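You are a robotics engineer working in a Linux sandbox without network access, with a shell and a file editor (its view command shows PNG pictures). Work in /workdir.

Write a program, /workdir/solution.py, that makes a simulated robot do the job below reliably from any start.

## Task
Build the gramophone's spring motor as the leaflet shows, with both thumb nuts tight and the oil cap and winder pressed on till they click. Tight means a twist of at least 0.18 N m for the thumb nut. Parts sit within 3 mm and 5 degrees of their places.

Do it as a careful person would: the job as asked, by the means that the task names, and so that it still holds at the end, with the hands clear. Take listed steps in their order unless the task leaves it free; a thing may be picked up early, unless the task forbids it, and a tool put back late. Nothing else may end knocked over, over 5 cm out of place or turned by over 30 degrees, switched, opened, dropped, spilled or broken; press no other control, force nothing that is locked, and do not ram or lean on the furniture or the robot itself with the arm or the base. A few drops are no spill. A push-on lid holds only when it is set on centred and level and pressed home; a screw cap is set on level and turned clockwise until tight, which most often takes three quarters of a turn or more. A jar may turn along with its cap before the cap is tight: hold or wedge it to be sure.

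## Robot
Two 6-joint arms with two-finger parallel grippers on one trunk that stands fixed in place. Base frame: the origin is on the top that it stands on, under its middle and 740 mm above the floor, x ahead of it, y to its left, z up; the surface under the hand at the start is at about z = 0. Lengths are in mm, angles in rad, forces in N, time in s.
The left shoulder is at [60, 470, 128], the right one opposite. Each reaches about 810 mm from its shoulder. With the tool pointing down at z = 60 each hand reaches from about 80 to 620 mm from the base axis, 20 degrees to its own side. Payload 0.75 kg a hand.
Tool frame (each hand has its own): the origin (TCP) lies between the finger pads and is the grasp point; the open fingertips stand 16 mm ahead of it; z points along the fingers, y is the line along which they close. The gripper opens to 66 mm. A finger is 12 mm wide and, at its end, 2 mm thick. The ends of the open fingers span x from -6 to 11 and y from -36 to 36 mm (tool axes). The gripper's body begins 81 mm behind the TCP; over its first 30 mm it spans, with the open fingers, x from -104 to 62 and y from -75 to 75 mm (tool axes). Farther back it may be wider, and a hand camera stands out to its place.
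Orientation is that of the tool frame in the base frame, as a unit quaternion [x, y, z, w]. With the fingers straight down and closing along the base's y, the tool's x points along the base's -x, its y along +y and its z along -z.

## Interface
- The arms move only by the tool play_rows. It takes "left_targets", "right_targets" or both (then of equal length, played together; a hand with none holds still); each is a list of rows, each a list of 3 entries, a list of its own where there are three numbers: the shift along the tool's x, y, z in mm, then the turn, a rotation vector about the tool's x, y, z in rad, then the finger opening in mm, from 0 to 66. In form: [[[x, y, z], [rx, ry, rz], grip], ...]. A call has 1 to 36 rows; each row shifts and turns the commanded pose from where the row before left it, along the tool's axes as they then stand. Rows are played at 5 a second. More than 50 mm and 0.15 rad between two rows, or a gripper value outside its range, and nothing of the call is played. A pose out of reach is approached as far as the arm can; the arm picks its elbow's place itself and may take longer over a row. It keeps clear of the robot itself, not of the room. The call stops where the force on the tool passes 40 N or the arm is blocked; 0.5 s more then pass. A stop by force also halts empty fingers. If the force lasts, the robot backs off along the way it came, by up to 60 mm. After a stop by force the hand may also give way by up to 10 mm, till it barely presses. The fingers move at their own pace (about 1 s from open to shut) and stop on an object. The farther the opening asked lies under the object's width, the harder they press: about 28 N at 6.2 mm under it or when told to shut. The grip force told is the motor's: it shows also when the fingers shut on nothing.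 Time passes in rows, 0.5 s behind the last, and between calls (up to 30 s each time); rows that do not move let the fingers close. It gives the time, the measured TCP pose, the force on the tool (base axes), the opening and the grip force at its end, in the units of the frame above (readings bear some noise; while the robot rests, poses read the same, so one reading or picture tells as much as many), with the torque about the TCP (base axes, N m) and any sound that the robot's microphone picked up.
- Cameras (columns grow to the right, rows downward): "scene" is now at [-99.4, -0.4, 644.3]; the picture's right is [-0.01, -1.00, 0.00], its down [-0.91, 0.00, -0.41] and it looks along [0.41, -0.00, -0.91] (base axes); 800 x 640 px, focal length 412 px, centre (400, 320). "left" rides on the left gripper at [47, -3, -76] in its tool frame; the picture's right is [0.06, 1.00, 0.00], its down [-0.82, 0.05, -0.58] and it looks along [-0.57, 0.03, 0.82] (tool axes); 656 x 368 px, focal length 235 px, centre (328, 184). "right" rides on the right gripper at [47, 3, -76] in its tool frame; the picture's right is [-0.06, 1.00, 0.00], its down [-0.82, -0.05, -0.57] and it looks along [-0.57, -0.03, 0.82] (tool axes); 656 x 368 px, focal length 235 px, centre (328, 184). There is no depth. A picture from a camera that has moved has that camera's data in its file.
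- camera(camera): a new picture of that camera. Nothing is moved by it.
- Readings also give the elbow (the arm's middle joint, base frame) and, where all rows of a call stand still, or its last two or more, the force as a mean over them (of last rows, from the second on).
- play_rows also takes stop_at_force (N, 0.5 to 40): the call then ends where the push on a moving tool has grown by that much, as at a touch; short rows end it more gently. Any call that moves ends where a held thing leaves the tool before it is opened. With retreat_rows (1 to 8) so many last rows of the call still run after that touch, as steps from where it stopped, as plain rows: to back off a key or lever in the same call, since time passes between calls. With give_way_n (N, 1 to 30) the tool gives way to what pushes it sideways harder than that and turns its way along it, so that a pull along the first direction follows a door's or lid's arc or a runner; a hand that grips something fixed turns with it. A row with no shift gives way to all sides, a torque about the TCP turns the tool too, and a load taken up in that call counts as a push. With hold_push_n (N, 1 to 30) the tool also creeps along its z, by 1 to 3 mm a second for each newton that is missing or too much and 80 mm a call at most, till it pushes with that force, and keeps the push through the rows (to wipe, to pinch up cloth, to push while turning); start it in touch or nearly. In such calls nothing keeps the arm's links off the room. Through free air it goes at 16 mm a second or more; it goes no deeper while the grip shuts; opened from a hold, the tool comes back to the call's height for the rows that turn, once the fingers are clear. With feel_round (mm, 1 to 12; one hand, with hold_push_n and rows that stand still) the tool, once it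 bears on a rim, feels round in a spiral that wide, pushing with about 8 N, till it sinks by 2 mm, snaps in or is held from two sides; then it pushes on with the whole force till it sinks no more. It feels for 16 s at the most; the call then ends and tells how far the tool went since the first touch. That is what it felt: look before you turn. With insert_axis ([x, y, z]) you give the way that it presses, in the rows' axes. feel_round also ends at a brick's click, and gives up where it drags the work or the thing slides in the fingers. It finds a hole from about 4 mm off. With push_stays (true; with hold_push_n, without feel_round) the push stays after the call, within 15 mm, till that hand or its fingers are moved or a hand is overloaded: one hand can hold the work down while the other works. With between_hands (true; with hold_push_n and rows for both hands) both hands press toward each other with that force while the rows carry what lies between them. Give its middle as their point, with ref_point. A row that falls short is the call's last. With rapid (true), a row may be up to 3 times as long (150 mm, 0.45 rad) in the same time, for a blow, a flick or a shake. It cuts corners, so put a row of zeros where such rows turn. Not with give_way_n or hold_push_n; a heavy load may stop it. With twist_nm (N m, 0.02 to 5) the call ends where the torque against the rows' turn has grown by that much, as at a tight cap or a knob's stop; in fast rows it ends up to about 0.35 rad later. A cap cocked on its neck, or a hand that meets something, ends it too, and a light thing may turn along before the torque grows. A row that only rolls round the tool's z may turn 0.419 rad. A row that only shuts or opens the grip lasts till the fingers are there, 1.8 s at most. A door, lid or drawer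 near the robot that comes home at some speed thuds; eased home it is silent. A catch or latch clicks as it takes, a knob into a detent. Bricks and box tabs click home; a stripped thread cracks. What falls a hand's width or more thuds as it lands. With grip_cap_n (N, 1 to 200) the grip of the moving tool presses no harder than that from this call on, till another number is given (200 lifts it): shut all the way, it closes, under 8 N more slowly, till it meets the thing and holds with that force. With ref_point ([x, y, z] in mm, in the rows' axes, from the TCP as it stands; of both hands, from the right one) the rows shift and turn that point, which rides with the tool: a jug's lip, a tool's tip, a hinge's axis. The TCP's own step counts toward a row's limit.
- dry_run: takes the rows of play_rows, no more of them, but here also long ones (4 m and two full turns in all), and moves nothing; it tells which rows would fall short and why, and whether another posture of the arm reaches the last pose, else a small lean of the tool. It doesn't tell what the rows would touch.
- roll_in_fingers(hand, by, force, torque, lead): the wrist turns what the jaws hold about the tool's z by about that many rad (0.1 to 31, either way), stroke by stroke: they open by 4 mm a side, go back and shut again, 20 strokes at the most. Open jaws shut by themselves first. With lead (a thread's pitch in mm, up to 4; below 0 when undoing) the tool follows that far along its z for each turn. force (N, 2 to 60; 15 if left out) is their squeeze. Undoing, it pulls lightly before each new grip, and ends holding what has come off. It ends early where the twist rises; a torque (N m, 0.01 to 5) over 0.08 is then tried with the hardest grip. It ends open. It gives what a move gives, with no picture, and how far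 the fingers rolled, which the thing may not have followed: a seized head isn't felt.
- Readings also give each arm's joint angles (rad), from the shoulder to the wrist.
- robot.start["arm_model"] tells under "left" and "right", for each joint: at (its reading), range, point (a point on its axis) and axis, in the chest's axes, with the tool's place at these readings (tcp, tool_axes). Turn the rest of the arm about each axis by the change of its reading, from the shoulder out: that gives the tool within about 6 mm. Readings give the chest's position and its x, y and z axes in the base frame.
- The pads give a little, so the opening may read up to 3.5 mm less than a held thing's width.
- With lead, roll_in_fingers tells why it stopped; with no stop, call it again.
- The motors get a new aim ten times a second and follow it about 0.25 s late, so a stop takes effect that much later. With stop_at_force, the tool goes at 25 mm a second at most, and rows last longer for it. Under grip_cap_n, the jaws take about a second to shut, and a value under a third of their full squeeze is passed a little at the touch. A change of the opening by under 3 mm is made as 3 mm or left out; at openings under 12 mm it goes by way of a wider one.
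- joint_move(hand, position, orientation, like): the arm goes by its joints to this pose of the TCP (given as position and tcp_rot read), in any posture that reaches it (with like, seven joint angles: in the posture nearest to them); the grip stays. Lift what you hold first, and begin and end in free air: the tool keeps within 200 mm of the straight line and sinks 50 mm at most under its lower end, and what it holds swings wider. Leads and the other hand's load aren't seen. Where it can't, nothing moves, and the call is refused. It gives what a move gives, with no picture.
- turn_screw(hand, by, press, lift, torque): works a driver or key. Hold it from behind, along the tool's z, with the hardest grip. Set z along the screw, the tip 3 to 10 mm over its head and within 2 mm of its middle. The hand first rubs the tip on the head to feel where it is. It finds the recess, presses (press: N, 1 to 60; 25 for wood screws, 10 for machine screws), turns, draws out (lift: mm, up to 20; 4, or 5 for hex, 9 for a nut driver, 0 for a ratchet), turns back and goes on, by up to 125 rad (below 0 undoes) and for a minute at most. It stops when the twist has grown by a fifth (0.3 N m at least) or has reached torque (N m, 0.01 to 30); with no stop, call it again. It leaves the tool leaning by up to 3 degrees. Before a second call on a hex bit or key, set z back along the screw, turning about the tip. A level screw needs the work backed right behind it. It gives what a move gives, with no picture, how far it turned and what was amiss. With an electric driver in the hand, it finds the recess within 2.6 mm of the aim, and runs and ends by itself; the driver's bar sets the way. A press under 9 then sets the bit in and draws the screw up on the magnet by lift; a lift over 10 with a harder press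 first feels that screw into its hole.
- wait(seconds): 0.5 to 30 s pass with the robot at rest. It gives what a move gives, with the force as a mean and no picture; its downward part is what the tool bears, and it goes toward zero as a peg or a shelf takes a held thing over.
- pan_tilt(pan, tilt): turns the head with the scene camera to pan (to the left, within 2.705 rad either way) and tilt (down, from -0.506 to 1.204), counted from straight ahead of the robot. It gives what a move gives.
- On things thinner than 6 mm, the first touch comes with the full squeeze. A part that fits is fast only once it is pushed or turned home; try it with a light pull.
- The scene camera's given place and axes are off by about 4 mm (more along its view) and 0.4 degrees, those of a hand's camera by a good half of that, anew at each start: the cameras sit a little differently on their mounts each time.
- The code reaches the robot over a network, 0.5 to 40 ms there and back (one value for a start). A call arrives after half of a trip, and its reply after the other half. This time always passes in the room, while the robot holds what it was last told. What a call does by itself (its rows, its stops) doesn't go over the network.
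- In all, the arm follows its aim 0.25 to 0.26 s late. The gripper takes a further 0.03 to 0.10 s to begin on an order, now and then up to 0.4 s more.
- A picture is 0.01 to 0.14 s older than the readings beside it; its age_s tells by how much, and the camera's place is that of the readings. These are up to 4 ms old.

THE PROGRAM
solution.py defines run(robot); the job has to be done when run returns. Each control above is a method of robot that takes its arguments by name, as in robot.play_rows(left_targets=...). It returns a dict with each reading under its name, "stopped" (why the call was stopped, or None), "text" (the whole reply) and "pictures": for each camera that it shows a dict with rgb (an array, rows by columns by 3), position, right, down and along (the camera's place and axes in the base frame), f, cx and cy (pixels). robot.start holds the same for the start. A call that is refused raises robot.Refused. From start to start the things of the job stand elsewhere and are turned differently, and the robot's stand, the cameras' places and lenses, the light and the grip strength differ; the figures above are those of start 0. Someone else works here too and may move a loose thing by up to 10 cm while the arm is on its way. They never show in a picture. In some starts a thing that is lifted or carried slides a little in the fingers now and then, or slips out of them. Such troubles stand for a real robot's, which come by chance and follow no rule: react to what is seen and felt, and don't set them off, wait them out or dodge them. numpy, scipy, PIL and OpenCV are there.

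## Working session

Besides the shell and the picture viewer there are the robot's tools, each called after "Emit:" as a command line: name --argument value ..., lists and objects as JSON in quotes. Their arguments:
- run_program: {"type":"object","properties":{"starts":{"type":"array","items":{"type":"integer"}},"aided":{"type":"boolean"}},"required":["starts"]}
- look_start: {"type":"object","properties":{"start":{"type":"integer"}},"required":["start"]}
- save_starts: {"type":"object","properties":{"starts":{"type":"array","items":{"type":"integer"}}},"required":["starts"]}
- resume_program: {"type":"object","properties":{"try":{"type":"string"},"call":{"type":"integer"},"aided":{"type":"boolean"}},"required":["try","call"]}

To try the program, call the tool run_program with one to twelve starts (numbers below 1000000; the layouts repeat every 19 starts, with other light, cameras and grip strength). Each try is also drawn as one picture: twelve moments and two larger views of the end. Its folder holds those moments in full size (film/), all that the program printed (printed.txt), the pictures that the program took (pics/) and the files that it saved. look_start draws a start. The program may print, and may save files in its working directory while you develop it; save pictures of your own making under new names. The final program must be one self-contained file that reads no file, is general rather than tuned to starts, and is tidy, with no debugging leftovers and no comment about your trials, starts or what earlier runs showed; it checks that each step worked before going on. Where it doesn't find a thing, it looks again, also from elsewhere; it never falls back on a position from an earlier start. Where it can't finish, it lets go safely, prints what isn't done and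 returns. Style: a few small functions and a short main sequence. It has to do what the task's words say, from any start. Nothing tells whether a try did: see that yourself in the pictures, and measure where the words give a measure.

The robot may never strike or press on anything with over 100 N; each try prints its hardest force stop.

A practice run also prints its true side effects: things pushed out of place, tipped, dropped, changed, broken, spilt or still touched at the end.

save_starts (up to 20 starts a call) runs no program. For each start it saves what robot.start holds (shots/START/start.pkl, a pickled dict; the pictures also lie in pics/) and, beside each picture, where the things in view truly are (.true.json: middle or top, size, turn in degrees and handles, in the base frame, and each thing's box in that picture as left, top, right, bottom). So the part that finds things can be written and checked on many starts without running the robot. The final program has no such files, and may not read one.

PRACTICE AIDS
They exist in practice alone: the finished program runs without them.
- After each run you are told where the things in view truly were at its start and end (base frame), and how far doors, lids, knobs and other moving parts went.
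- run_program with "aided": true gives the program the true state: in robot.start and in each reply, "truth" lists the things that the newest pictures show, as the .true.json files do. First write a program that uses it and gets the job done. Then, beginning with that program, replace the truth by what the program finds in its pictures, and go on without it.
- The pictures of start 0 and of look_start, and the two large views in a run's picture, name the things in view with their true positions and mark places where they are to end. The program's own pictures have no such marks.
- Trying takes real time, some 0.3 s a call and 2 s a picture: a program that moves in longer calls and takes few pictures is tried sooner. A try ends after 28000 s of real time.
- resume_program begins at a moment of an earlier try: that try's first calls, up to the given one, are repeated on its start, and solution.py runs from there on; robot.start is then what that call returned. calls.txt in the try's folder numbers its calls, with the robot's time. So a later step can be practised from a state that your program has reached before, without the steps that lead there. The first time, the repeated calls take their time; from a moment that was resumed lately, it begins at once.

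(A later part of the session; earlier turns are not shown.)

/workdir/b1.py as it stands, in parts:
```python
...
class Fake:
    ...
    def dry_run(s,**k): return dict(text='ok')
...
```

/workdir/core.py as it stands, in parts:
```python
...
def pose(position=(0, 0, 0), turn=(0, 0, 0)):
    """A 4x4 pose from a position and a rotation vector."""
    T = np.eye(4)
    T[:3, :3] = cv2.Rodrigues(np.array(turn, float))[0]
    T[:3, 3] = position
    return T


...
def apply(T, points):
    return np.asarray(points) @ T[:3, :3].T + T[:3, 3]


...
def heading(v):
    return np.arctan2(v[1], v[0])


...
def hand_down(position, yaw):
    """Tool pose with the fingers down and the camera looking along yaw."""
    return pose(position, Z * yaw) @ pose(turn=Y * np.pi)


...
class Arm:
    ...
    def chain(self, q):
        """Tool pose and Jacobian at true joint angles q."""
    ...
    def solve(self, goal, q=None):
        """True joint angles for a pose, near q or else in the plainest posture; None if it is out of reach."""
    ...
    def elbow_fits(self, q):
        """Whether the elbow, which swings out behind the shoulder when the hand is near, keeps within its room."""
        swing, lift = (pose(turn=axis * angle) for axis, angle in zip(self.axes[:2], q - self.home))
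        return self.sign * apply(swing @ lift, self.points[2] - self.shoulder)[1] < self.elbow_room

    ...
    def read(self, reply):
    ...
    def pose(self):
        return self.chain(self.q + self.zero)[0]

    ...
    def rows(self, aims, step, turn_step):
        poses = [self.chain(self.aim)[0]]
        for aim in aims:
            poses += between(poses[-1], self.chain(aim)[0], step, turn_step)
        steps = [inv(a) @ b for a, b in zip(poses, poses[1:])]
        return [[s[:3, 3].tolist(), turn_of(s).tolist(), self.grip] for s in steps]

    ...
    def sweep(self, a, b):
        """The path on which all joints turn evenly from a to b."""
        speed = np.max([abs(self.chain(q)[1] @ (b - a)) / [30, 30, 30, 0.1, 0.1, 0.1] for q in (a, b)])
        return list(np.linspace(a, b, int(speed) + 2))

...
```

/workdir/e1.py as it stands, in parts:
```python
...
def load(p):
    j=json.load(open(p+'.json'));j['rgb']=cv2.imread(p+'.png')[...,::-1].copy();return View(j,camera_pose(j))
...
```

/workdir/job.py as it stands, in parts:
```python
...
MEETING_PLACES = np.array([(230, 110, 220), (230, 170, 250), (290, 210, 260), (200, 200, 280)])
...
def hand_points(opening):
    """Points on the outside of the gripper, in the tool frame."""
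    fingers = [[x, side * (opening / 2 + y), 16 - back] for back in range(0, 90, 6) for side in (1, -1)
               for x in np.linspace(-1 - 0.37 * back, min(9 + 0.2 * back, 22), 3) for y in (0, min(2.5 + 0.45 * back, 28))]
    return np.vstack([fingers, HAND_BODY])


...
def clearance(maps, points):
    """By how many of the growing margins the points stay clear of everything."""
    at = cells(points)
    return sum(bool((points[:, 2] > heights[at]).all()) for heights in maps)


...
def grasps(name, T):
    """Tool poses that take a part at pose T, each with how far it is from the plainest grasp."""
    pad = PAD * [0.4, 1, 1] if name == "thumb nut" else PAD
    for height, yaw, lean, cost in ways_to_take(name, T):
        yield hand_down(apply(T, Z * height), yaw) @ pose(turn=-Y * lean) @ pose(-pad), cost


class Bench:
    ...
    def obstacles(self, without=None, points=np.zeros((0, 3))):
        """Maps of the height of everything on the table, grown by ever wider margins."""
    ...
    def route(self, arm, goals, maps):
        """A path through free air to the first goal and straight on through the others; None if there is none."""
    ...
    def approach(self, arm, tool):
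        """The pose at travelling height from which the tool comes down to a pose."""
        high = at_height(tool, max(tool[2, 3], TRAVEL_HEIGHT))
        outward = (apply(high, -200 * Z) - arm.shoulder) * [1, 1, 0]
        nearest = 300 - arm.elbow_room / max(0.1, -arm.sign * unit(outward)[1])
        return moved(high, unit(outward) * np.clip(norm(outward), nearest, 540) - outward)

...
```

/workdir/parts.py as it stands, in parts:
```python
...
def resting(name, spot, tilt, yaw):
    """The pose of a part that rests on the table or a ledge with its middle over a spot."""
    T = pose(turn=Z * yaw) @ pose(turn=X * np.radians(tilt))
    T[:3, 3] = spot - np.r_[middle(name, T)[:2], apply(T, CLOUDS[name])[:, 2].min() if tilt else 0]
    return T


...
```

```bash
cd /workdir && cat core.py
```

```text
from collections import namedtuple

import cv2
import numpy as np
from scipy.optimize import linear_sum_assignment
from scipy.spatial.transform import Rotation

inv = np.linalg.inv
norm = np.linalg.norm
X, Y, Z = np.eye(3)
LOG, PICS = [], []  #dev
def note(*a):  #dev
    LOG.append(' '.join(str(np.round(x, 2 if np.ndim(x) == 0 else 1)) if isinstance(x, (float, np.floating, np.ndarray)) else str(x) for x in a))  #dev


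class Setback(Exception):
    """A step didn't go as planned."""


# ---------------------------------------------------------------- geometry

def pose(position=(0, 0, 0), turn=(0, 0, 0)):
    """A 4x4 pose from a position and a rotation vector."""
    T = np.eye(4)
    T[:3, :3] = cv2.Rodrigues(np.array(turn, float))[0]
    T[:3, 3] = position
    return T


def turn_of(T):
    return Rotation.from_matrix(T[:3, :3]).as_rotvec()


def twist(x):
    return pose(x[:3], x[3:])


def twist_of(T):
    return np.r_[T[:3, 3], turn_of(T)]


def gap(a, b):
    """Shift and turn, in world axes, that lead from pose a to pose b."""
    return np.r_[b[:3, 3] - a[:3, 3], turn_of(b @ inv(a))]


def moved(T, shift=(0, 0, 0), turn=(0, 0, 0)):
    """T shifted, and turned about its own origin, in world axes."""
    out = pose(turn=turn) @ T
    out[:3, 3] = T[:3, 3] + shift
    return out


def between(a, b, step, turn_step=0.13):
    """Evenly spaced poses on the straight way from a to b, b included."""
    d = gap(a, b)
    n = int(np.ceil(max(norm(d[:3]) / step, norm(d[3:]) / turn_step, 1)))
    return [moved(a, d[:3] * i / n, d[3:] * i / n) for i in range(1, n + 1)]


def apply(T, points):
    return np.asarray(points) @ T[:3, :3].T + T[:3, 3]


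def unit(v):
    return v / (norm(v, axis=-1, keepdims=True) + 1e-12)


def heading(v):
    return np.arctan2(v[1], v[0])


def wrap(angle):
    return (angle + np.pi) % (2 * np.pi) - np.pi


def minimise(misses, x, rounds=4):
    """Gauss-Newton steps that give little weight to stray misses."""
    for _ in range(rounds):
        r = misses(x)
        J = np.transpose([(misses(x + 1e-3 * e) - r) / 1e-3 for e in np.eye(len(x))])
        weight = 1 / np.sqrt(1 + (r / max(2, 2 * np.median(abs(r)))) ** 2)
        x = x - np.linalg.lstsq(J * weight[:, None], r * weight, rcond=None)[0]
    return x


def yaw_of(tool):
    """The heading along which a hand's camera looks."""
    return heading(tool[:3, 1]) - np.pi / 2


def at_height(T, z):
    return moved(T, Z * (z - T[2, 3]))


def hand_down(position, yaw):
    """Tool pose with the fingers down and the camera looking along yaw."""
    return pose(position, Z * yaw) @ pose(turn=Y * np.pi)


# ---------------------------------------------------------------- outlines
# An outline is an array with a row for each edge point: position, tangent and polarity
# (+1 or -1: which side is the brighter; 0: either).

def line(a, b, polarity, spacing=2.0, span=(0.06, 0.94)):
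    a, b = np.array(a, float), np.array(b, float)
    t = np.linspace(*span, max(3, int(norm(b - a) / spacing)))[:, None]
    return np.c_[a + (b - a) * t, np.tile([*unit(b - a), polarity], (len(t), 1))]


def circle(centre, radius, polarity):
    a = np.linspace(0, 2 * np.pi, int(np.clip(radius * 4, 20, 64)), endpoint=False)
    c, s = np.cos(a), np.sin(a)
    return np.c_[centre + radius * np.c_[c, s, 0 * a], -s, c, 0 * a, polarity + 0 * a]


def corners(x0, x1, y0, y1, z):
    return np.array([[x0, y0, z], [x1, y0, z], [x1, y1, z], [x0, y1, z]], float)


def sides(polygon):
    return zip(polygon, np.roll(polygon, -1, 0))


PLATE_TOP = 18.0
LABEL = corners(-51.2, -32.8, -50.4, 50.4, PLATE_TOP + 0.4)
FINGER = np.array([[18.95, 24.96, -36.55], [8.93, 0.25, 15.75], [-0.98, -0.07, 14.92], [-31.33, 8.44, -67.47]])


def bed_outline(eye, rounding=3.0):
    """The bright label and the dark plate's rounded silhouette, but for sides that are seen against their own shadow."""
    edges = [line(a, b, -1) for a, b in sides(LABEL)]
    for a, b in sides(corners(rounding - 55, 55 - rounding, rounding - 115, 115 - rounding, PLATE_TOP - rounding)):
        outward = unit((a + b) * [1, 1, 0])
        if (eye - a) @ (outward - 0.15 * Z) < 0:
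            wall = Z * (10 - 2 * rounding) * ((eye - a) @ outward > rounding)
            tangent = unit(np.cross(b - a, eye - a + wall))
            shift = rounding * tangent * np.sign(tangent @ outward) - wall
            edges.append(line(a + shift, b + shift, 1, 3.0, (0.03, 0.97)))
    return np.vstack(edges)


def finger_points(opening):
    return [(FINGER + Y * opening / 2) * [1, side, 1] for side in (1, -1)]


def finger_outline(opening):
    spans = (0.3, 0.93), (0.25, 0.8), (0.05, 0.85)
    return np.vstack([line(f[i], f[i + 1], side, 2.0, spans[i])
                      for side, f in zip((1, -1), finger_points(opening)) for i in range(3)])


# ---------------------------------------------------------------- pictures

class View:
    """A picture, the pose of its camera, and which of its pixels are free to be used."""

    def __init__(self, picture, camera):
        self.rgb, self.f, self.camera = picture["rgb"], picture["f"], camera
        self.centre = np.array([picture["cx"], picture["cy"]]) - 0.5
        self.smooth = cv2.GaussianBlur(self.rgb.astype(np.float32), (0, 0), 0.7)
        self.free = np.zeros(self.rgb.shape[:2], np.uint8)
        self.free[1:-1, 1:-1] = 1
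        self.maps = None

    def pixels(self, points):
        p = apply(inv(self.camera), points)
        return p[..., :2] / np.maximum(p[..., 2:], 5) * self.f + self.centre

    def hide(self, polygon, margin=2):
        polygon = np.int32(np.clip(polygon, -3000, 3000).round())
        cv2.fillPoly(self.free, [polygon], 0)
        cv2.polylines(self.free, [polygon], True, 0, 2 * margin)

    def sample(self, image, at):
        at = at.astype(np.float32)
        return cv2.remap(image, at[..., 0], at[..., 1], cv2.INTER_LINEAR)

    def traced(self, T, outline):
        """Pixels and pixel normals of an outline at pose T."""
        at = self.pixels(apply(T, outline[:, :3]))
        along = unit(self.pixels(apply(T, outline[:, :3] + 0.1 * outline[:, 3:6])) - at)
        return at, along[:, ::-1] * [-1, 1]

    def contrast(self, at, normals, polarity):
        """Strength of the edge across each normal; nan where the picture isn't free."""
        step = self.sample(self.smooth, at + normals) - self.sample(self.smooth, at - normals)
        strength = np.where(polarity == 0, norm(step, axis=-1) / 1.5, polarity * step[..., :2].mean(-1))
        free = self.sample(self.free.astype(np.float32), at) > 0.99
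        return np.where(free, strength, np.nan)

    def edges(self, T, outline, reach):
        """The best edge within reach of each outline point: pixels, normals and weights."""
        at, normals = self.traced(T, outline)
        s = np.arange(-reach - 2, reach + 2.1, 0.5)
        strength = self.contrast(at[:, None] + normals[:, None] * s[:, None], normals[:, None], outline[:, 6:])
        padded = np.nan_to_num(strength)
        peak = (padded >= np.roll(padded, 1, 1)) & (padded >= np.roll(padded, -1, 1))
        rating = peak * np.sqrt(np.maximum(padded, 0)) * np.exp(-0.5 * (s / reach) ** 2)
        best = rating[:, 4:-4].argmax(1) + 4
        rows = np.arange(len(at))
        near = strength[rows[:, None], best[:, None] + np.arange(-2, 3)]
        usable = np.isfinite(near).all(1) & (rating[rows, best] > 0)
        near = np.nan_to_num(near)
        hump = np.maximum(near - 0.6 * near[:, 2:3], 0)
        offset = s[best] + hump @ np.arange(-1, 1.1, 0.5) / (hump.sum(1) + 1e-9)
        weight = usable * np.clip((near[:, 2] - 4) / 16, 0, 1)
        return at + normals * offset[:, None], normals, weight, np.isfinite(strength[:, len(s) // 2])


def slide(view, T, outline, reach):
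    """T, shifted across the line of sight to where the outline best meets the picture's edges."""
    points = outline(apply(inv(T), view.camera[:3, 3]))
    at, normals = view.traced(T, points)
    s = np.linspace(-reach, reach, 2 * int(reach / 1.5) + 1)
    shifts = np.stack(np.meshgrid(s, s), -1).reshape(-1, 2)
    strength = view.contrast(at[:, None] + shifts, normals[:, None], points[:, 6:])
    best = shifts[np.clip(np.nan_to_num(strength, nan=8), 0, 30).sum(0).argmax()]
    depth = np.median(apply(inv(view.camera) @ T, points[:, :3])[:, 2])
    return moved(T, view.camera[:3, :2] @ best * depth / view.f)


def fit(view, prior, outline, spread, reaches=(6, 4, 3, 2, 2), start=None):
    """Fits an outline to the picture. Gives its pose, the information gained and the share of it found."""
    stiffness = np.diag(1 / np.array(spread, float) ** 2)
    T = prior if start is None else start
    for reach in reaches:
        points = outline(apply(inv(T), view.camera[:3, 3]))
        targets, normals, weight, visible = view.edges(T, points, reach)
        for softness in (0.6, 0.4, 0.25, 0.25):
            local = inv(view.camera) @ T
            p = apply(local, points[:, :3])
            p[:, 2] = np.maximum(p[:, 2], 5)
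            miss = ((p[:, :2] / p[:, 2:] * view.f + view.centre - targets) * normals).sum(1)
            g = np.c_[normals, -(normals * p[:, :2]).sum(1) / p[:, 2]] * view.f / p[:, 2:] @ local[:3, :3]
            J = np.c_[g, np.cross(points[:, :3], g)]
            w = weight / (1 + (miss / (reach * softness * 1.5)) ** 2) ** 2 / (0.5 * reach) ** 2
            information = J.T @ (J * w[:, None])
            pull = J.T @ (w * miss) + stiffness @ twist_of(inv(prior) @ T)
            T = T @ twist(-np.linalg.solve(information + stiffness, pull))
    found = (weight * (abs(miss) < 1)).sum() / max(visible.sum(), 0.2 * len(points))
    return T, information, found


# ---------------------------------------------------------------- the arms

JOINTS = [0, 1, 3, 4, 5, 6]


def reading_pose(reply, side):
    return pose(reply[side + "_position"], Rotation.from_quat(reply[side + "_tcp_rot"]).as_rotvec())


def camera_pose(picture):
    T = pose(picture["position"])
    T[:3, :3] = Rotation.from_matrix(np.c_[picture["right"], picture["down"], picture["along"]]).as_matrix()
    return T


class Arm:
    """One arm with its hand camera. Poses are true ones: the joints' zero errors are taken out."""

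    def __init__(self, robot, side):
        self.robot, self.side = robot, side
        model, chest = robot.start["arm_model"][side], np.array(robot.start["chest position"])
        self.home = np.array(model["at"])[JOINTS]
        self.points = np.array(model["point"])[JOINTS] + chest
        self.axes = unit(np.array(model["axis"])[JOINTS])
        self.limits = np.array(model["range"])[JOINTS]
        self.tool = pose(model["tcp"] + chest, Rotation.from_matrix(np.transpose(model["tool_axes"])).as_rotvec())
        self.shoulder = self.points[1]
        self.sign = np.sign(self.shoulder[1])
        self.mount = inv(reading_pose(robot.start, side)) @ camera_pose(robot.start["pictures"][side])
        self.zero = np.zeros(6)
        self.held, self.hold, self.width, self.rest = None, None, None, None
        self.sounds, self.elbow_room = "", 25.0
        self.read(robot.start)
        self.aim, self.grip = self.q + self.friction(self.q)[0], 66.0

    def chain(self, q):
        """Tool pose and Jacobian at true joint angles q."""
        T, axes, points = np.eye(4), [], []
        for axis, point, angle in zip(self.axes, self.points, q - self.home):
            axes.append(T[:3, :3] @ axis)
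            points.append(apply(T, point))
            turn = pose(turn=axis * angle)
            turn[:3, 3] = point - turn[:3, :3] @ point
            T = T @ turn
        T = T @ self.tool
        return T, np.vstack([np.cross(axes, T[:3, 3] - points).T, np.transpose(axes)])

    def solve(self, goal, q=None):
        """True joint angles for a pose, near q or else in the plainest posture; None if it is out of reach."""
        if q is None:
            outward = unit((apply(goal, -200 * Z) - self.shoulder) * [1, 1, 0])
            pitch = np.arctan2(goal[:3, 2] @ outward, -goal[2, 2])
            swing, roll = self.sign * np.array([-heading(outward), wrap(yaw_of(goal) - heading(outward))])
            q = np.array([swing, 0.1, 1.6, 0, 1.44 - pitch, roll])
        for _ in range(25):
            T, J = self.chain(q)
            miss = gap(T, goal)
            if norm(miss * [1, 1, 1, 200, 200, 200]) < 0.01:
                inside = (q > self.limits[:, 0] + 0.05) & (q < self.limits[:, 1] - 0.05)
                return q if inside.all() else None
            change = np.linalg.lstsq(J, miss, rcond=None)[0]
            q = q + change / max(1, abs(change).max() / 0.3)
        return None

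    def elbow_fits(self, q):
        """Whether the elbow, which swings out behind the shoulder when the hand is near, keeps within its room."""
        swing, lift = (pose(turn=axis * angle) for axis, angle in zip(self.axes[:2], q - self.home))
        return self.sign * apply(swing @ lift, self.points[2] - self.shoulder)[1] < self.elbow_room

    def friction(self, q):
        """Middle and half width of the band within which a joint's aim can lie without moving it."""
        load = norm((self.chain(q)[0][:3, 3] - self.shoulder)[:2]) / 490
        return np.array([[0, -19.5 * load, -4.5, 0, 0, 0], [3, 15.5 * load, 5, 4, 4, 4]]) / 1000

    def read(self, reply):
        q = np.array(reply[self.side + "_joint angles"])[JOINTS]
        T, J = self.chain(q)
        miss = reply[self.side + "_position"] - T[:3, 3]
        self.q = q + J[:3].T @ np.linalg.solve(J[:3] @ J[:3].T + 200 ** 2 * np.eye(3), miss)
        self.opening, self.torque = reply[self.side + "_opening"], reply[self.side + "_wrist_torque"][2]
        self.sounds += str(reply.get("heard") or "")
        self.force = np.array(reply[self.side + "_contact_force"])  #dev
        self.reply = reply  #dev
        if reply.get("heard"): note('HEARD', reply["heard"])  #dev

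    @property
    def pose(self):
        return self.chain(self.q + self.zero)[0]

    def aim_for(self, q, change):
        """The aim that brings the joints to true angles q when they get there by the given change."""
        middle, half = self.friction(q)
        return q - self.zero + middle + half * np.clip(change / 0.002, -1, 1)

    def sync(self, aim=None):
        """Gives the motors an absolute aim, by default the present pose, so that rows start from a known one."""
        self.aim = self.aim_for(self.q + self.zero, 0) if aim is None else aim
        T = self.chain(self.aim)[0]
        try:
            self.read(self.robot.joint_move(
                hand=self.side, position=T[:3, 3].tolist(), like=np.insert(self.aim, 2, 0).tolist(),
                orientation=Rotation.from_matrix(T[:3, :3]).as_quat().tolist()))
        except self.robot.Refused:
            note('sync refused')  #dev
            self.aim = self.q

    def rows(self, aims, step, turn_step):
        poses = [self.chain(self.aim)[0]]
        for aim in aims:
            poses += between(poses[-1], self.chain(aim)[0], step, turn_step)
        steps = [inv(a) @ b for a, b in zip(poses, poses[1:])]
        return [[s[:3, 3].tolist(), turn_of(s).tolist(), self.grip] for s in steps]

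    def call(self, rows, **options):
        """Plays rows. Gives why they were stopped, if they were."""
        try:
            reply = self.robot.play_rows(**{self.side + "_targets": rows}, **options)
        except self.robot.Refused as refusal:
            raise Setback(refusal) from refusal
        self.read(reply)
        return reply["stopped"]

    def play(self, aims, **options):
        """Plays joint aims, as the motors count them."""
        rows = self.rows(aims, 48, 0.145)
        for i in range(0, len(rows), 36):
            stopped = self.call(rows[i:i + 36], **options)
            if stopped:
                self.sync()
                raise Setback(stopped)
        self.aim = aims[-1]

    def push(self, force, seconds, **options):
        """Lets the tool creep along its fingers until it presses with a force."""
        self.call([[[0, 0, 0], [0, 0, 0], self.grip]] * int(5 * seconds), hold_push_n=force, **options)
        note('   push', force, self.pose[:3, 3], self.force, str(self.reply['stopped'])[30:90])  #dev

    def roll(self, angle, **options):
        """Rolls the hand alone, clockwise as seen along its fingers. Gives why it was stopped, if it was."""
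        count = int(abs(angle) / 0.41) + 1
        stopped = self.call([[[0, 0, 0], [0, 0, angle / count], self.grip]] * count, **options)
        self.aim = self.aim - np.eye(6)[5] * self.sign * angle
        if stopped:
            self.sync(np.r_[self.aim[:5], self.q[5]])
        return stopped

    def allows(self, path):
        """Whether the arm can follow a path of true joint angles without meeting the robot itself."""
        picks = np.unique(np.linspace(0, len(path) - 1, 30).round().astype(int))
        rows = self.rows([path[i] - self.zero for i in picks], 999, 9)
        return "short" not in self.robot.dry_run(**{self.side + "_targets": rows})["text"]

    def straight(self, q, goals, step=30):
        """The joints' path from q along straight lines through the goals; None if it leaves the reach."""
        path = [q]
        for goal in goals:
            for waypoint in between(self.chain(path[-1])[0], goal, step):
                path.append(self.solve(waypoint, path[-1]))
                if path[-1] is None:
                    return None
        return path

    def sweep(self, a, b):
        """The path on which all joints turn evenly from a to b."""
        speed = np.max([abs(self.chain(q)[1] @ (b - a)) / [30, 30, 30, 0.1, 0.1, 0.1] for q in (a, b)])
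        return list(np.linspace(a, b, int(speed) + 2))

    def follow(self, path):
        self.play([self.aim_for(b, b - a) for a, b in zip(path, path[1:])])

    def move(self, goal, step=30):
        path = self.straight(self.q + self.zero, [goal], step)
        if path is None:
            raise Setback("a pose is out of the arm's reach")
        self.follow(path)

    def settle(self, goal, point=(0, 0, 0), lateral=0.6, vertical=1.5, tries=12):
        """Brings a point of the tool to where the goal has it; small sideways misses are left to the light joints."""
        goal, extra = goal @ pose(point), np.zeros(6)
        for _ in range(tries):
            T, J = self.chain(self.q + self.zero)
            J[:3] += np.cross(J[3:].T, T[:3, :3] @ point).T
            miss = gap(T @ pose(point), goal)
            coarse = abs(miss[2]) > vertical or norm(miss[3:]) > 0.02
            if not coarse and norm(miss[:2]) < lateral:
                break
            joints = [0, 1, 2, 3, 4, 5] if coarse else [0, 3, 4]
            weights = np.array([1, 1, coarse, 60, 60, 60])
            wanted = np.zeros(6)
            wanted[joints] = np.linalg.lstsq(J[:, joints] * weights[:, None], miss * weights, rcond=None)[0]
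            wanted *= abs(wanted) * (norm(J[:3], axis=0) + 50) > (0.7 if coarse else 0.3)
            extra, before = np.where(extra * wanted > 0, extra, 0), self.q
            self.play([self.aim_for(self.q + self.zero + wanted, wanted * 99) + extra])
            extra += (abs(self.q - before) < 0.4 * abs(wanted)) * np.sign(wanted) * 0.0015
        if _ == tries - 1: note('settle gave up', miss[:3])  #dev

    def sink(self, depth):
        """Lowers the tool by the shoulder alone, so that the other joints stay as they have settled."""
        lever = -self.chain(self.q + self.zero)[1][2, 1]
        aim = self.aim.copy()
        aim[1] = self.q[1] + self.friction(self.q)[:, 1].sum()
        self.play([aim + np.eye(6)[1] * d / lever for d in np.linspace(0, depth, int(depth / 4) + 2)[1:]])

    def set_grip(self, opening, force=200):
        self.grip = float(np.clip(opening, 0, 66))
        self.play([self.aim], grip_cap_n=force)

    def look(self):
        """The hand camera's picture, without the fingers."""
        reply, tool = self.robot.camera(camera=self.side), self.pose
        view = View(reply["pictures"][self.side], tool @ self.mount)
        for a, b, c, d in (view.pixels(apply(tool, f)) for f in finger_points(self.opening)):
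            knuckle = a + (b - a) * 0.25
            edge = knuckle + (knuckle - view.centre) * [9, 0]
            view.hide(np.array([d, c, b, knuckle, edge, [edge[0], d[1] + 99]]))
        PICS.append(dict(tag=str(LOG[-1:])[:60], side=self.side, rgb=view.rgb, camera=view.camera, tool=self.pose, q=self.q, opening=self.opening, truth=reply.get('truth'), free=view.free.copy(), hold=self.hold, held=self.held))  #dev
        LOG.append(f'   #{len(PICS) - 1}')  #dev
        return view

    def find_fingers(self):
        """Corrects the camera's place on the hand by the fingers that it sees."""
        view = View(self.robot.camera(camera=self.side)["pictures"][self.side], self.mount)
        T, _, found = fit(view, np.eye(4), lambda eye: finger_outline(self.opening),
                          [3, 3, 3, 0.003, 0.003, 0.003], (14, 10, 6, 4, 2, 2))
        if found > 0.5:
            self.mount = inv(T) @ self.mount
        note('fingers', found, T[:3, 3])  #dev
```

```bash
cd /workdir && cat lg.sh; wc -l runs/038_start142/log.txt; grep -n -i "setback\|hand over\|meet" runs/038_start142/log.txt | head -40
```

```text
sed -n "$2,$3p" runs/$1/log.txt | sed -e 's/  */ /g;s/np.float64//g;s/array//g' | cut -c1-${4:-150} | tr '\n' '|' | sed 's/| #/#/g' | tr '|' '\n'; echo ----
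200 runs/038_start142/log.txt
128:SETBACK the brass wheel isn't where it was seen
153:SETBACK no way to the arm's resting place
176:SETBACK no way to the arm's resting place
177:SETBACK a pose is out of the arm's reach
178:SETBACK a pose is out of the arm's reach
179:SETBACK a pose is out of the arm's reach
180:SETBACK a pose is out of the arm's reach
181:SETBACK a pose is out of the arm's reach
182:SETBACK a pose is out of the arm's reach
183:SETBACK a pose is out of the arm's reach
184:SETBACK a pose is out of the arm's reach
185:SETBACK a pose is out of the arm's reach
186:SETBACK a pose is out of the arm's reach
187:SETBACK a pose is out of the arm's reach
188:SETBACK a pose is out of the arm's reach
189:SETBACK a pose is out of the arm's reach
190:SETBACK a pose is out of the arm's reach
191:SETBACK a pose is out of the arm's reach
192:SETBACK a pose is out of the arm's reach
193:SETBACK a pose is out of the arm's reach
199:    raise Setback(f"{step.name} on post {step.post + 1}: {trouble or 'it never got into the right hand'}")
200:core.Setback: brass wheel on post 3: a pose is out of the arm's reach
```

```bash
cd /workdir && ./lg.sh 038_start142 95 180 220; cat stub.py; cat dev.py; sed -n 185,260p runs/038_start142/calls.txt | cut -c1-220
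```

```text
sight 0.32 [-0.4 0.3 0. 0. ]
closed 44.0 33.0 43.8 [ 4.7 -0.6 39.9]
set aside brass wheel [315. 0. 0.]
 down [313.7 -0.7 -1.1] [ 0.4 -0.9 13.3]
survey 41 [] []
reach ratchet left [343.4 293.3 -0. ] yaw 0.0 lean 0.0 room 4#40
inspect ratchet [-1.1 -1.7 0. 0. 0. 0. ] ['ratchet-0:0.67', 'rubber -0:0.36', 'pillar-0:0.31', 'thumb n-0:0.26']#41
sight 0.63 [-0.4 -0. 0. 0. ]
 push 3 [345.5 292.8 16.1] [-1.6 -0.2 8.3] 
table at 0.3#42
sight 0.62 [ 0.3 -0.2 0. 0. ]
closed 20.0 32.9 20.3 [ 4.1 0. 19.4]#43
in hand 0.47 [-0.6 0. -0. 0. 0. 0. ] ([-4.0, -2.0, -0.0], 0)
bed 0.97 [ 0.3 -0.3 0.2] 0.02
near [-0.4 0.5 90.4 0.3 0.2 0.2] F [-0.6 1.9 -1.1] 20.0
sunk [ 0.2 0.6 75.7 1.7 0.7 0.3] F [-0.9 1.6 2. ] 20.0#44
on axis ratchet 0.41 [-0.2 0.1] ([-4.0, -1.0, -0.0], 2)
lowered [ 0. 0.6 51.6 0.3 0. 0. ] F [ 1.2 -1.4 3.4] 20.0
lowered [ 0.2 0.5 43.1 0.3 0. 0. ] F [ 0. 2.1 10.3] 20.0#45
mounted ratchet 0.61 [0.9 0.2] [([200.0, 45.0, 51.0], 0)]
===== brass wheel 2 362
survey 39 [] []
reach brass wheel left [313. 0.9 -0. ] yaw -60.0 lean 0.0 room 4#46
inspect brass wheel [-0.1 3.6 0. 0. 0. 0. ] ['brass w-0:0.78', 'rubber -0:0.46', 'brass w~7:0.41', 'oil cap0:0.33']#47
sight 0.02 [-3.8 9.3 0. 0. ]
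SETBACK the brass wheel isn't where it was seen
survey 36 [] []
reach brass wheel left [332.5 76.4 -0. ] yaw -15.0 lean 0.0 room 4#48
inspect brass wheel [ 11.2 2.8 40.5 179.1 0. 0. ] ['brass w~41:0.78', 'brass w-0:0.61', 'rubber -0:0.49', 'pillar-0:0.40']
sync refused
reach brass wheel right [343.7 79.2 40.5] yaw -105.0 lean 44.69 room 4#49
inspect brass wheel [0.5 0.6 0. 0. 0. 0. ] ['brass w~41:0.73', 'brass w~7:0.51', 'brass w-0:0.49', 'rubber -0:0.43']#50
sight 0.72 [0.1 0.2 0. 0. ]
settle gave up [ 1.5 -5.1 -6.2]
settle gave up [ 5.1 -3.6 -2. ]#51
sight 0.61 [0.2 0.6 0. 0. ]
settle gave up [ 2.2 -4.7 -8.8]#52
sight 0.6 [-0.2 -0.5 0. 0. ]
settle gave up [ 3.8 -8.4 -7.1]#53
sight 0.67 [ 0. -0.2 0. 0. ]
settle gave up [ 4.7 -4.1 -2.7]#54
sight 0.56 [0.1 0.2 0. 0. ]
closed 11.4 33.3 12.2 [8.4 5.6 4.8]
SETBACK no way to the arm's resting place
sync refused
set aside brass wheel [105. -90. 40.5]
 down [104. -87.6 39.7] [-1. -3.5 11.2]
survey 36 [] []
reach brass wheel right [101.8 -88.7 40.5] yaw -135.0 lean 49.85 room 4#55
inspect brass wheel [2.2 0.8 0. 0. 0. 0. ] ['brass w~41:0.73', 'brass w~7:0.42', 'brass w0:0.41', 'winder~14:0.39']#56
sight 0.75 [-0. -0. 0. 0.]#57
sight 0.59 [-0.2 0.1 0. 0. ]
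closed 11.9 33.5 12.2 [12.4 -0.5 5.2]
reach brass wheel left [230.2 110.3 220.3] yaw -66.3 lean 0.0 room 4
giver [ 0.1 -0.4 -0.2]#58
sight 0.71 [-2.2 -1. 0. 0. ]#59
sight 0.67 [0.1 0.2 0. 0. ]#60
sight 0.64 [0.2 0.2 0. 0. ]
closed 44.0 32.9 43.8 [ 3.4 0.3 40.4]
giver [-0.4 -0.2 -0.2] ([-2.0, -2.0, -0.0], 1)
SETBACK no way to the arm's resting place
SETBACK a pose is out of the arm's reach
SETBACK a pose is out of the arm's reach
SETBACK a pose is out of the arm's reach
SETBACK a pose is out of the arm's reach
----
import sys,os,pickle,time,traceback; sys.path.insert(0,'/workdir')
from job import *
np.set_printoptions(precision=1, suppress=True, linewidth=200)
class Proxy:
    def __init__(s,r,n=0): s.r,s.n,s.start,s.Refused=r,n,r.start,r.Refused
    def __getattr__(s,k):
        def f(**a):
            s.n+=1;return getattr(s.r,k)(**a)
        return f
def attach(b,r):
    b.robot=r
    for a in b.arms: a.robot=r
def run(robot):
    r=Proxy(robot)
    if robot.start['t']>1:
        path=open('/workdir/resume.txt').read().strip();b=pickle.load(open('/workdir/'+path,'rb'));r.n=int(path.split('_')[-1][:-4]);attach(b,r)
    else: b=Bench(r)
    try:
        if b.bed is None: prepare(b)
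        for step in STEPS[len(b.mounted):int(open("/workdir/upto.txt").read())]:
            attach(b,None)
            for a in b.arms: a.reply=None
            pickle.dump(b,open(f'state{len(b.mounted)}_{r.n}.pkl','wb'));attach(b,r)
            note('=====',step.name,step.post,r.n);carry_out(b,step)
        for a in b.arms: b.park(a)
    except Exception: print(traceback.format_exc()[-250:]);note(traceback.format_exc())
    finally:
        pickle.dump(dict(pics=PICS),open('log.pkl','wb'));open('log.txt','w').write('\n'.join(LOG))
import numpy as np, cv2, pickle
from scipy.spatial.transform import Rotation as Rot
np.set_printoptions(precision=2, suppress=True, linewidth=200)
DOWN = np.diag([-1.0, 1.0, -1.0])
def rz(a): return Rot.from_euler('z', a, degrees=True).as_matrix()
def ry(a): return Rot.from_euler('y', a, degrees=True).as_matrix()
def rx(a): return Rot.from_euler('x', a, degrees=True).as_matrix()
class Dev:
    def __init__(s, robot):
        s.r = robot; s.last = robot.start; s.grip = {'left': 66, 'right': 66}; s.log=[]
    def pose(s, h):
        return np.array(s.last[h+'_position']), Rot.from_quat(s.last[h+'_tcp_rot']).as_matrix()
    def rows(s, p0, R0, p1, R1, g, step=40, astep=0.14):
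        rv = Rot.from_matrix(R0.T @ R1).as_rotvec()
        n = max(1, int(np.ceil(max(np.linalg.norm(p1-p0)/step, np.linalg.norm(rv)/astep))))
        out=[]; R=R0.copy()
        for i in range(n):
            out.append([list(map(float,R.T@(p1-p0)/n)), list(map(float,rv/n)), float(g)])
            R = R @ Rot.from_rotvec(rv/n).as_matrix()
        return out
    def go(s, h, p, R=None, g=None, step=40, **kw):
        p0,R0 = s.pose(h)
        if R is None: R=R0
        if g is not None: s.grip[h]=g
        rows = s.rows(p0,R0,np.array(p,float),R,s.grip[h],step)
        for i in range(0,len(rows),36):
            s.last = s.r.play_rows(**{h+'_targets': rows[i:i+36]}, **kw)
        p2,R2 = s.pose(h)
        print(h,'go',np.array(p),'err',p2-p,np.degrees(Rot.from_matrix(R2@R.T).as_rotvec()),'F',s.last[h+'_contact_force'],'stopped',s.last['stopped'],'t',s.last['t'])
        return s.last
185 220.6 s play_rows
186 221.3 s joint_move
187 221.3 s camera
188 222.7 s play_rows
189 223.4 s joint_move
190 224.3 s play_rows
191 225.2 s play_rows
192 226.4 s play_rows
193 226.4 s camera
194 226.7 s dry_run
195 230.4 s play_rows
196 231.1 s joint_move
197 231.8 s play_rows
198 231.9 s camera
199 244.4 s dry_run
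200 248.6 s play_rows
201 249.3 s joint_move
202 250.0 s play_rows
203 250.0 s camera
204 259.7 s dry_run
205 263.8 s play_rows
206 264.6 s joint_move
207 265.3 s play_rows
208 265.3 s dry_run
209 268.7 s play_rows
210 269.4 s joint_move
211 270.2 s play_rows
212 270.2 s camera
213 300.3 s dry_run
214 303.6 s play_rows
215 304.3 s joint_move
216 305.1 s play_rows
217 305.1 s dry_run
218 308.4 s play_rows
219 309.2 s joint_move
220 310.0 s play_rows
221 310.0 s camera
222 319.1 s dry_run
223 322.4 s play_rows
224 323.2 s joint_move
225 323.9 s play_rows
226 323.9 s dry_run
227 327.7 s play_rows
228 328.4 s joint_move
229 329.1 s play_rows
230 329.1 s camera
231 334.1 s dry_run
232 337.8 s play_rows
233 338.6 s joint_move
234 339.3 s play_rows
235 339.3 s dry_run
236 343.1 s play_rows
237 343.8 s joint_move
238 344.5 s play_rows
239 344.5 s camera
240 357.7 s dry_run
241 361.5 s play_rows
242 362.2 s joint_move
243 363.1 s play_rows
244 363.2 s dry_run
245 365.3 s play_rows
246 366.0 s joint_move
247 366.7 s play_rows
248 366.8 s camera
249 379.8 s dry_run
250 381.9 s play_rows
251 382.7 s joint_move
252 383.4 s play_rows
253 383.4 s dry_run
254 385.6 s play_rows
255 386.3 s joint_move
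256 387.0 s play_rows
257 387.0 s camera
258 398.1 s dry_run
259 400.2 s play_rows
260 401.0 s joint_move
```

View /workdir/runs/038_start142/film.png

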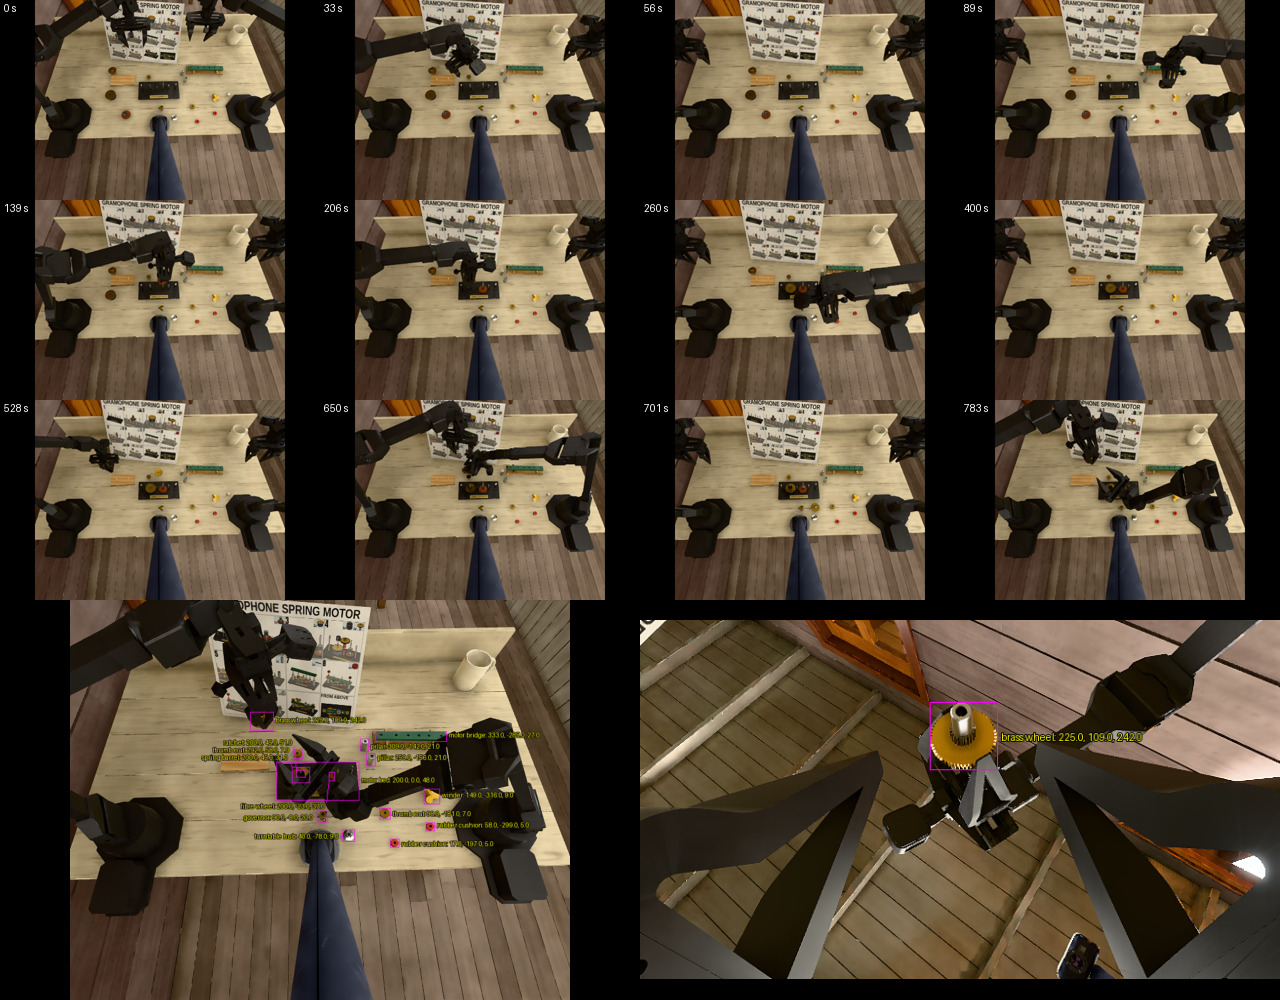

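```bash
cd /workdir && cat pv.py | head -30; python3 pv.py 038_start142 2 46 47 48 51; python3 - <<'E'
import pickle,numpy as np
d=pickle.load(open('runs/038_start142/log.pkl','rb'))['pics']
for i in range(44,52):
    p=d[i];print(i,p['side'],p['tool'][:3,3].round(),[(t['centre'],t['tilt']) for t in p['truth'] or [] if t['name']=='brass wheel'])
E
tail -25 runs/038_start142/calls.txt; cat runs/038_start142/printed.txt | tail
```

```text
# usage: pv.py run cols idx... ; list if no idx
import sys;from show import *
P=pickle.load(open(f'runs/{sys.argv[1]}/log.pkl','rb'))['pics']
if len(sys.argv)<3:
    print(' '.join(f"{i}:{p['tag'][2:22]}|" for i,p in enumerate(P) if i>13))
else:
    full=sys.argv[2][0]=='f'
    tile([crop(P[int(i)]['rgb'],i+P[int(i)]['tag'][:40],*(((0,0,656,368),.75) if full else ())) for i in sys.argv[3:]],int(sys.argv[2].lstrip('f')))
44 left [204.  42.  95.] [([308.0, -1.0, 20.0], 0)]
45 left [204.  43. 158.] [([308.0, -1.0, 20.0], 0)]
46 left [315.  -4. 107.] [([315.0, 14.0, 21.0], 45)]
47 left [315.  -0.  74.] [([341.0, 76.0, 20.0], 180)]
48 left [335.  76. 109.] [([341.0, 76.0, 20.0], 180)]
49 right [325.  32.  94.] [([341.0, 76.0, 20.0], 180)]
50 right [334.  56.  69.] [([341.0, 76.0, 20.0], 180)]
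51 right [338.  75.  42.] [([341.0, 76.0, 20.0], 180)]
544 765.9 s play_rows
545 766.6 s joint_move
546 767.3 s play_rows
547 768.0 s joint_move
548 768.8 s play_rows
549 769.5 s joint_move
550 770.2 s play_rows
551 770.9 s joint_move
552 771.6 s play_rows
553 772.4 s joint_move
554 773.1 s play_rows
555 773.8 s joint_move
556 774.5 s play_rows
557 775.3 s joint_move
558 776.0 s play_rows
559 776.7 s joint_move
560 777.4 s play_rows
561 778.1 s joint_move
562 778.9 s play_rows
563 779.6 s joint_move
564 780.3 s play_rows
565 781.0 s joint_move
566 781.8 s play_rows
567 782.5 s joint_move
568 783.2 s play_rows
Setback with the brass wheel: a pose is out of the arm's reach
Setback with the brass wheel: a pose is out of the arm's reach
Setback with the brass wheel: a pose is out of the arm's reach
Setback with the brass wheel: a pose is out of the arm's reach
Setback with the brass wheel: a pose is out of the arm's reach
      ~~~~~~~~~^^^^^^^^
  File "/workdir/job.py", line 864, in carry_out
    raise Setback(f"{step.name} on post {step.post + 1}: {trouble or 'it never got into the right hand'}")
core.Setback: brass wheel on post 3: a pose is out of the arm's reach
```

View /workdir/w/m.png

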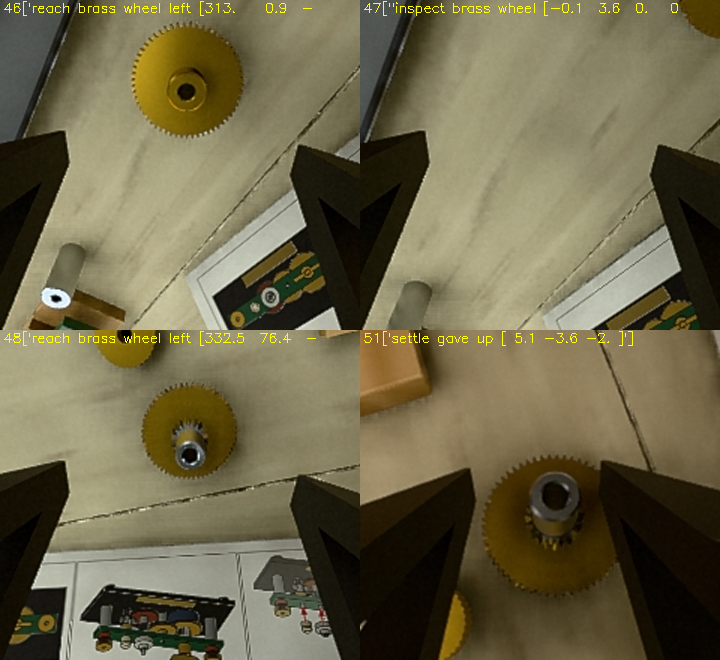

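```bash
cd /workdir && cat > solution.py <<'E'
import sys,pickle; sys.path.insert(0,'/workdir')
from job import *
np.set_printoptions(precision=2, suppress=True, linewidth=200)
def run(robot):
    b=pickle.load(open('/workdir/runs/038_start142/state3_362.pkl','rb'));b.robot=robot
    for a in b.arms: a.robot=robot;a.read(robot.start);a.aim=a.q;a.grip=a.opening
    L,R=b.arms
    L.grip=0
    print('q',R.q+R.zero,R.limits.T,'room',R.elbow_room,R.elbow_fits(R.q+R.zero));print(R.pose)
    arm=R;maps=b.obstacles()
    goal=hand_down([270, arm.sign * 440, 190], 0)
    end=arm.solve(goal);start=arm.q+arm.zero;points=hand_points(arm.opening)
    halfway=(start+end)/2
    hubs = [arm.solve(hand_down([230, arm.sign * y, z], 0)) for y, z in ((200, 190), (230, 250), (330, 230))]
    detours = [[halfway - [0, lift, 0, 0, 0, 0]] for lift in (0, 0.08)] + [[np.r_[q[:5], halfway[5]]] for q in hubs]
    for d in detours:
        st=[start,*d,end]
        path = [start] + [q for a, c in zip(st, st[1:]) for q in arm.sweep(a, c)[1:]]
        print(''.join(str(clearance(maps, apply(arm.chain(q)[0], points) - 8 * Z)) for q in path),''.join(str(int(arm.elbow_fits(q))) for q in path),[int(apply(arm.chain(q)[0], points)[:,2].min()) for q in path[::3]])
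        picks = np.unique(np.linspace(0, len(path) - 1, 30).round().astype(int))
        print(robot.dry_run(right_targets=arm.rows([path[i] - arm.zero for i in picks], 999, 9))['text'][:400])
    for a in b.arms: a.robot=None;a.reply=None
    b.robot=None
    pickle.dump(b,open('stuck.pkl','wb'))
E
```

```text
(no output)
```

Emit:
resume_program --try "038_start142" --call 568 --aided true

```text
start 142: the program ran to its end; ended at 785 s after 5 calls; force stops 0; side effects: gm middle is still touched; picture: runs/039_start142/film.png
truly, at the start (base frame, mm): fibre wheel middle [62.0, 177.0, 19.0], turned -162.0 degrees; spring barrel middle [175.0, 268.0, 13.0], turned 63.0 degrees; brass wheel middle [329.0, 272.0, 20.0], turned -61.0 degrees; governor middle [90.0, -8.0, 20.0], turned -8.0 degrees; motor bridge middle [333.0, -285.0, 27.0], turned -93.0 degrees; pillar middle [309.0, -142.0, 21.0], turned -81.0 degrees; rubber cushion middle [17.0, -197.0, 5.0], turned 123.0 degrees; pillar middle [259.0, -156.0, 21.0], turned -141.0 degrees; rubber cushion middle [58.0, -299.0, 5.0], turned 82.0 degrees; turntable hub middle [40.0, -78.0, 9.0], turned -93.0 degrees; thumb nut middle [292.0, 58.0, 7.0], turned 78.0 degrees; thumb nut middle [98.0, -181.0, 7.0], turned 109.0 degrees; oil cap middle [165.0, -393.0, 9.0], turned -10.0 degrees; winder middle [149.0, -316.0, 9.0], turned -57.0 degrees; leaflet middle [506.0, 81.0, 133.0], turned -97.0 degrees; bridge rest middle [333.0, -285.0, 11.0], turned -93.0 degrees
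truly, at the end (base frame, mm): fibre wheel middle [200.0, -23.0, 37.0], turned -162.0 degrees; spring barrel middle [200.0, 45.0, 31.0], turned 35.0 degrees; brass wheel middle [225.0, 112.0, 244.0], turned 78.0 degrees; ratchet middle [200.0, 45.0, 51.0], turned -80.0 degrees; governor middle [90.0, -8.0, 20.0], turned -8.0 degrees; motor bridge middle [333.0, -285.0, 27.0], turned -93.0 degrees; pillar middle [309.0, -142.0, 21.0], turned -81.0 degrees; rubber cushion middle [17.0, -197.0, 5.0], turned 123.0 degrees; pillar middle [259.0, -156.0, 21.0], turned -141.0 degrees; rubber cushion middle [58.0, -299.0, 5.0], turned 82.0 degrees; turntable hub middle [40.0, -78.0, 9.0], turned -93.0 degrees; thumb nut middle [292.0, 58.0, 7.0], turned 78.0 degrees; thumb nut middle [98.0, -181.0, 7.0], turned 109.0 degrees; winder middle [149.0, -316.0, 9.0], turned -57.0 degrees; motor bed middle [200.0, 0.0, 48.0], turned -90.0 degrees; wheel board middle [276.0, 212.0, 13.0], turned -89.0 degrees
q [ 1.46  0.74  1.81  0.41 -1.73 -0.28] [[-3.05 -1.82  0.03 -3.05 -1.83 -3.05]
 [ 3.05  1.22  3.11  3.05  2.2   3.05]] room 125.0 True
[[  0.37  -0.81   0.46 196.27]
 [  0.52   0.59   0.62  63.7 ]
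 [ -0.77   0.01   0.63 185.71]
 [  0.     0.     0.     1.  ]]
00104444444100444444444444 11111111111111111111111111 [-5, 52, 111, 136, 150, 153, 148, 152, 166]
right hand would fall short: row 14 (row 14: the arm can't take that pose from this posture; short by 15.0 mm and 0.052 rad; another posture of the arm reaches the last pose)
01144444444443444444444444 11111111111111111111111111 [-5, 59, 126, 166, 186, 183, 166, 160, 168]
right hand would fall short: row 14 (row 14: the arm can't take that pose from this posture; short by 15.0 mm and 0.052 rad; another posture of the arm reaches the last pose)
003444444444444444444444444444444444 111111111111111111111111111111111111 [-5, 41, 92, 112, 124, 130, 130, 144, 173, 177, 178, 176]
every row is in reach
01344444444444444444444444444444444444 11111111111111111111111111111111111111 [-5, 44, 98, 131, 149, 170, 173, 186, 210, 229, 214, 198, 180]
every row is in reach
014344444444444444444444444444444 111111111111111111111111111111111 [-5, 54, 117, 147, 166, 177, 179, 190, 213, 198, 183]
every row is in reach
```

```bash
cd /workdir && ls runs/039_start142; cat > g1.py <<'E'
import pickle
from job import *
np.set_printoptions(precision=2, suppress=True, linewidth=200)
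b=pickle.load(open('runs/039_start142/stuck.pkl','rb'))
L,R=b.arms
for a in b.arms: a.allows=lambda p:True
maps=b.obstacles()
for giver,taker in ((R,L),(L,R)):
  giver.q=giver.solve(hand_down([230,giver.sign*200,170],0))-giver.zero
  taker.q=taker.solve(hand_down([270,taker.sign*440,190],0))-taker.zero
  for name in ('brass wheel','fibre wheel'):
    T=resting(name,np.array([200,0,0.]),180,0)
    gs=list(grasps(name,T))
    for tool,c in gs[:3]:
        hold=inv(tool)@T; giver.held,giver.hold,giver.opening=name,hold,12
        out=[]
        for place in np.vstack([MEETING_PLACES,[(230,170,280),(230,170,300),(260,180,310)]]) * [1, -giver.sign, 1]:
            s=''
            for skew in giver.sign * np.array([0.35, -0.35, 0, 0.7, -0.7]):
                t = pose(place, Z * (heading(place - giver.shoulder) + skew - heading(giver.hold[2, :2]))) @ inv(giver.hold)
                back=t@pose(-Z*60)
                r=b.route(giver,[b.approach(giver,t),t,back],maps)
                s+='-' if r is None else str(clearance(maps,apply(back,hand_points(32))))
            top=hand_down(place+Z*(44+70),-taker.sign*1.1)
            out.append(s+('+' if taker.solve(top) is not None else 'x'))
        print(giver.side,name,round(c,2),out)
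E
python3 g1.py
```

```text
calls.txt
film
film.png
printed.txt
solution.py
stuck.pkl
right brass wheel 0.05 ['40-04+', '00004+', '44143+', '01404x', '03134x', '34444x', '44444x']
right brass wheel 0.13 ['0--00+', '00000+', '000--+', '00104x', '30004x', '34244x', '44044x']
right brass wheel 0.22 ['-----+', '00000+', '000--+', '00004x', '40000x', '41004x', '44044x']
right fibre wheel 0.05 ['2--04+', '00004+', '44143+', '01404x', '03134x', '34444x', '44444x']
right fibre wheel 0.13 ['0--00+', '00000+', '000--+', '00104x', '30004x', '34144x', '44044x']
right fibre wheel 0.22 ['-----+', '00000+', '000--+', '00004x', '40000x', '41004x', '44044x']
left brass wheel 0.05 ['40-04+', '10004+', '44043+', '01404x', '13334x', '34444x', '44444x']
left brass wheel 0.13 ['0--00+', '00000+', '300--+', '00004x', '31004x', '32044x', '44444x']
left brass wheel 0.22 ['-----+', '00000+', '-00--+', '01004x', '20000x', '40104x', '44144x']
left fibre wheel 0.05 ['40-04+', '10004+', '44043+', '01304x', '13334x', '34444x', '44444x']
left fibre wheel 0.13 ['0--00+', '00000+', '300--+', '00004x', '31004x', '32044x', '44444x']
left fibre wheel 0.22 ['-----+', '00000+', '-00--+', '01004x', '10000x', '40104x', '44144x']
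```

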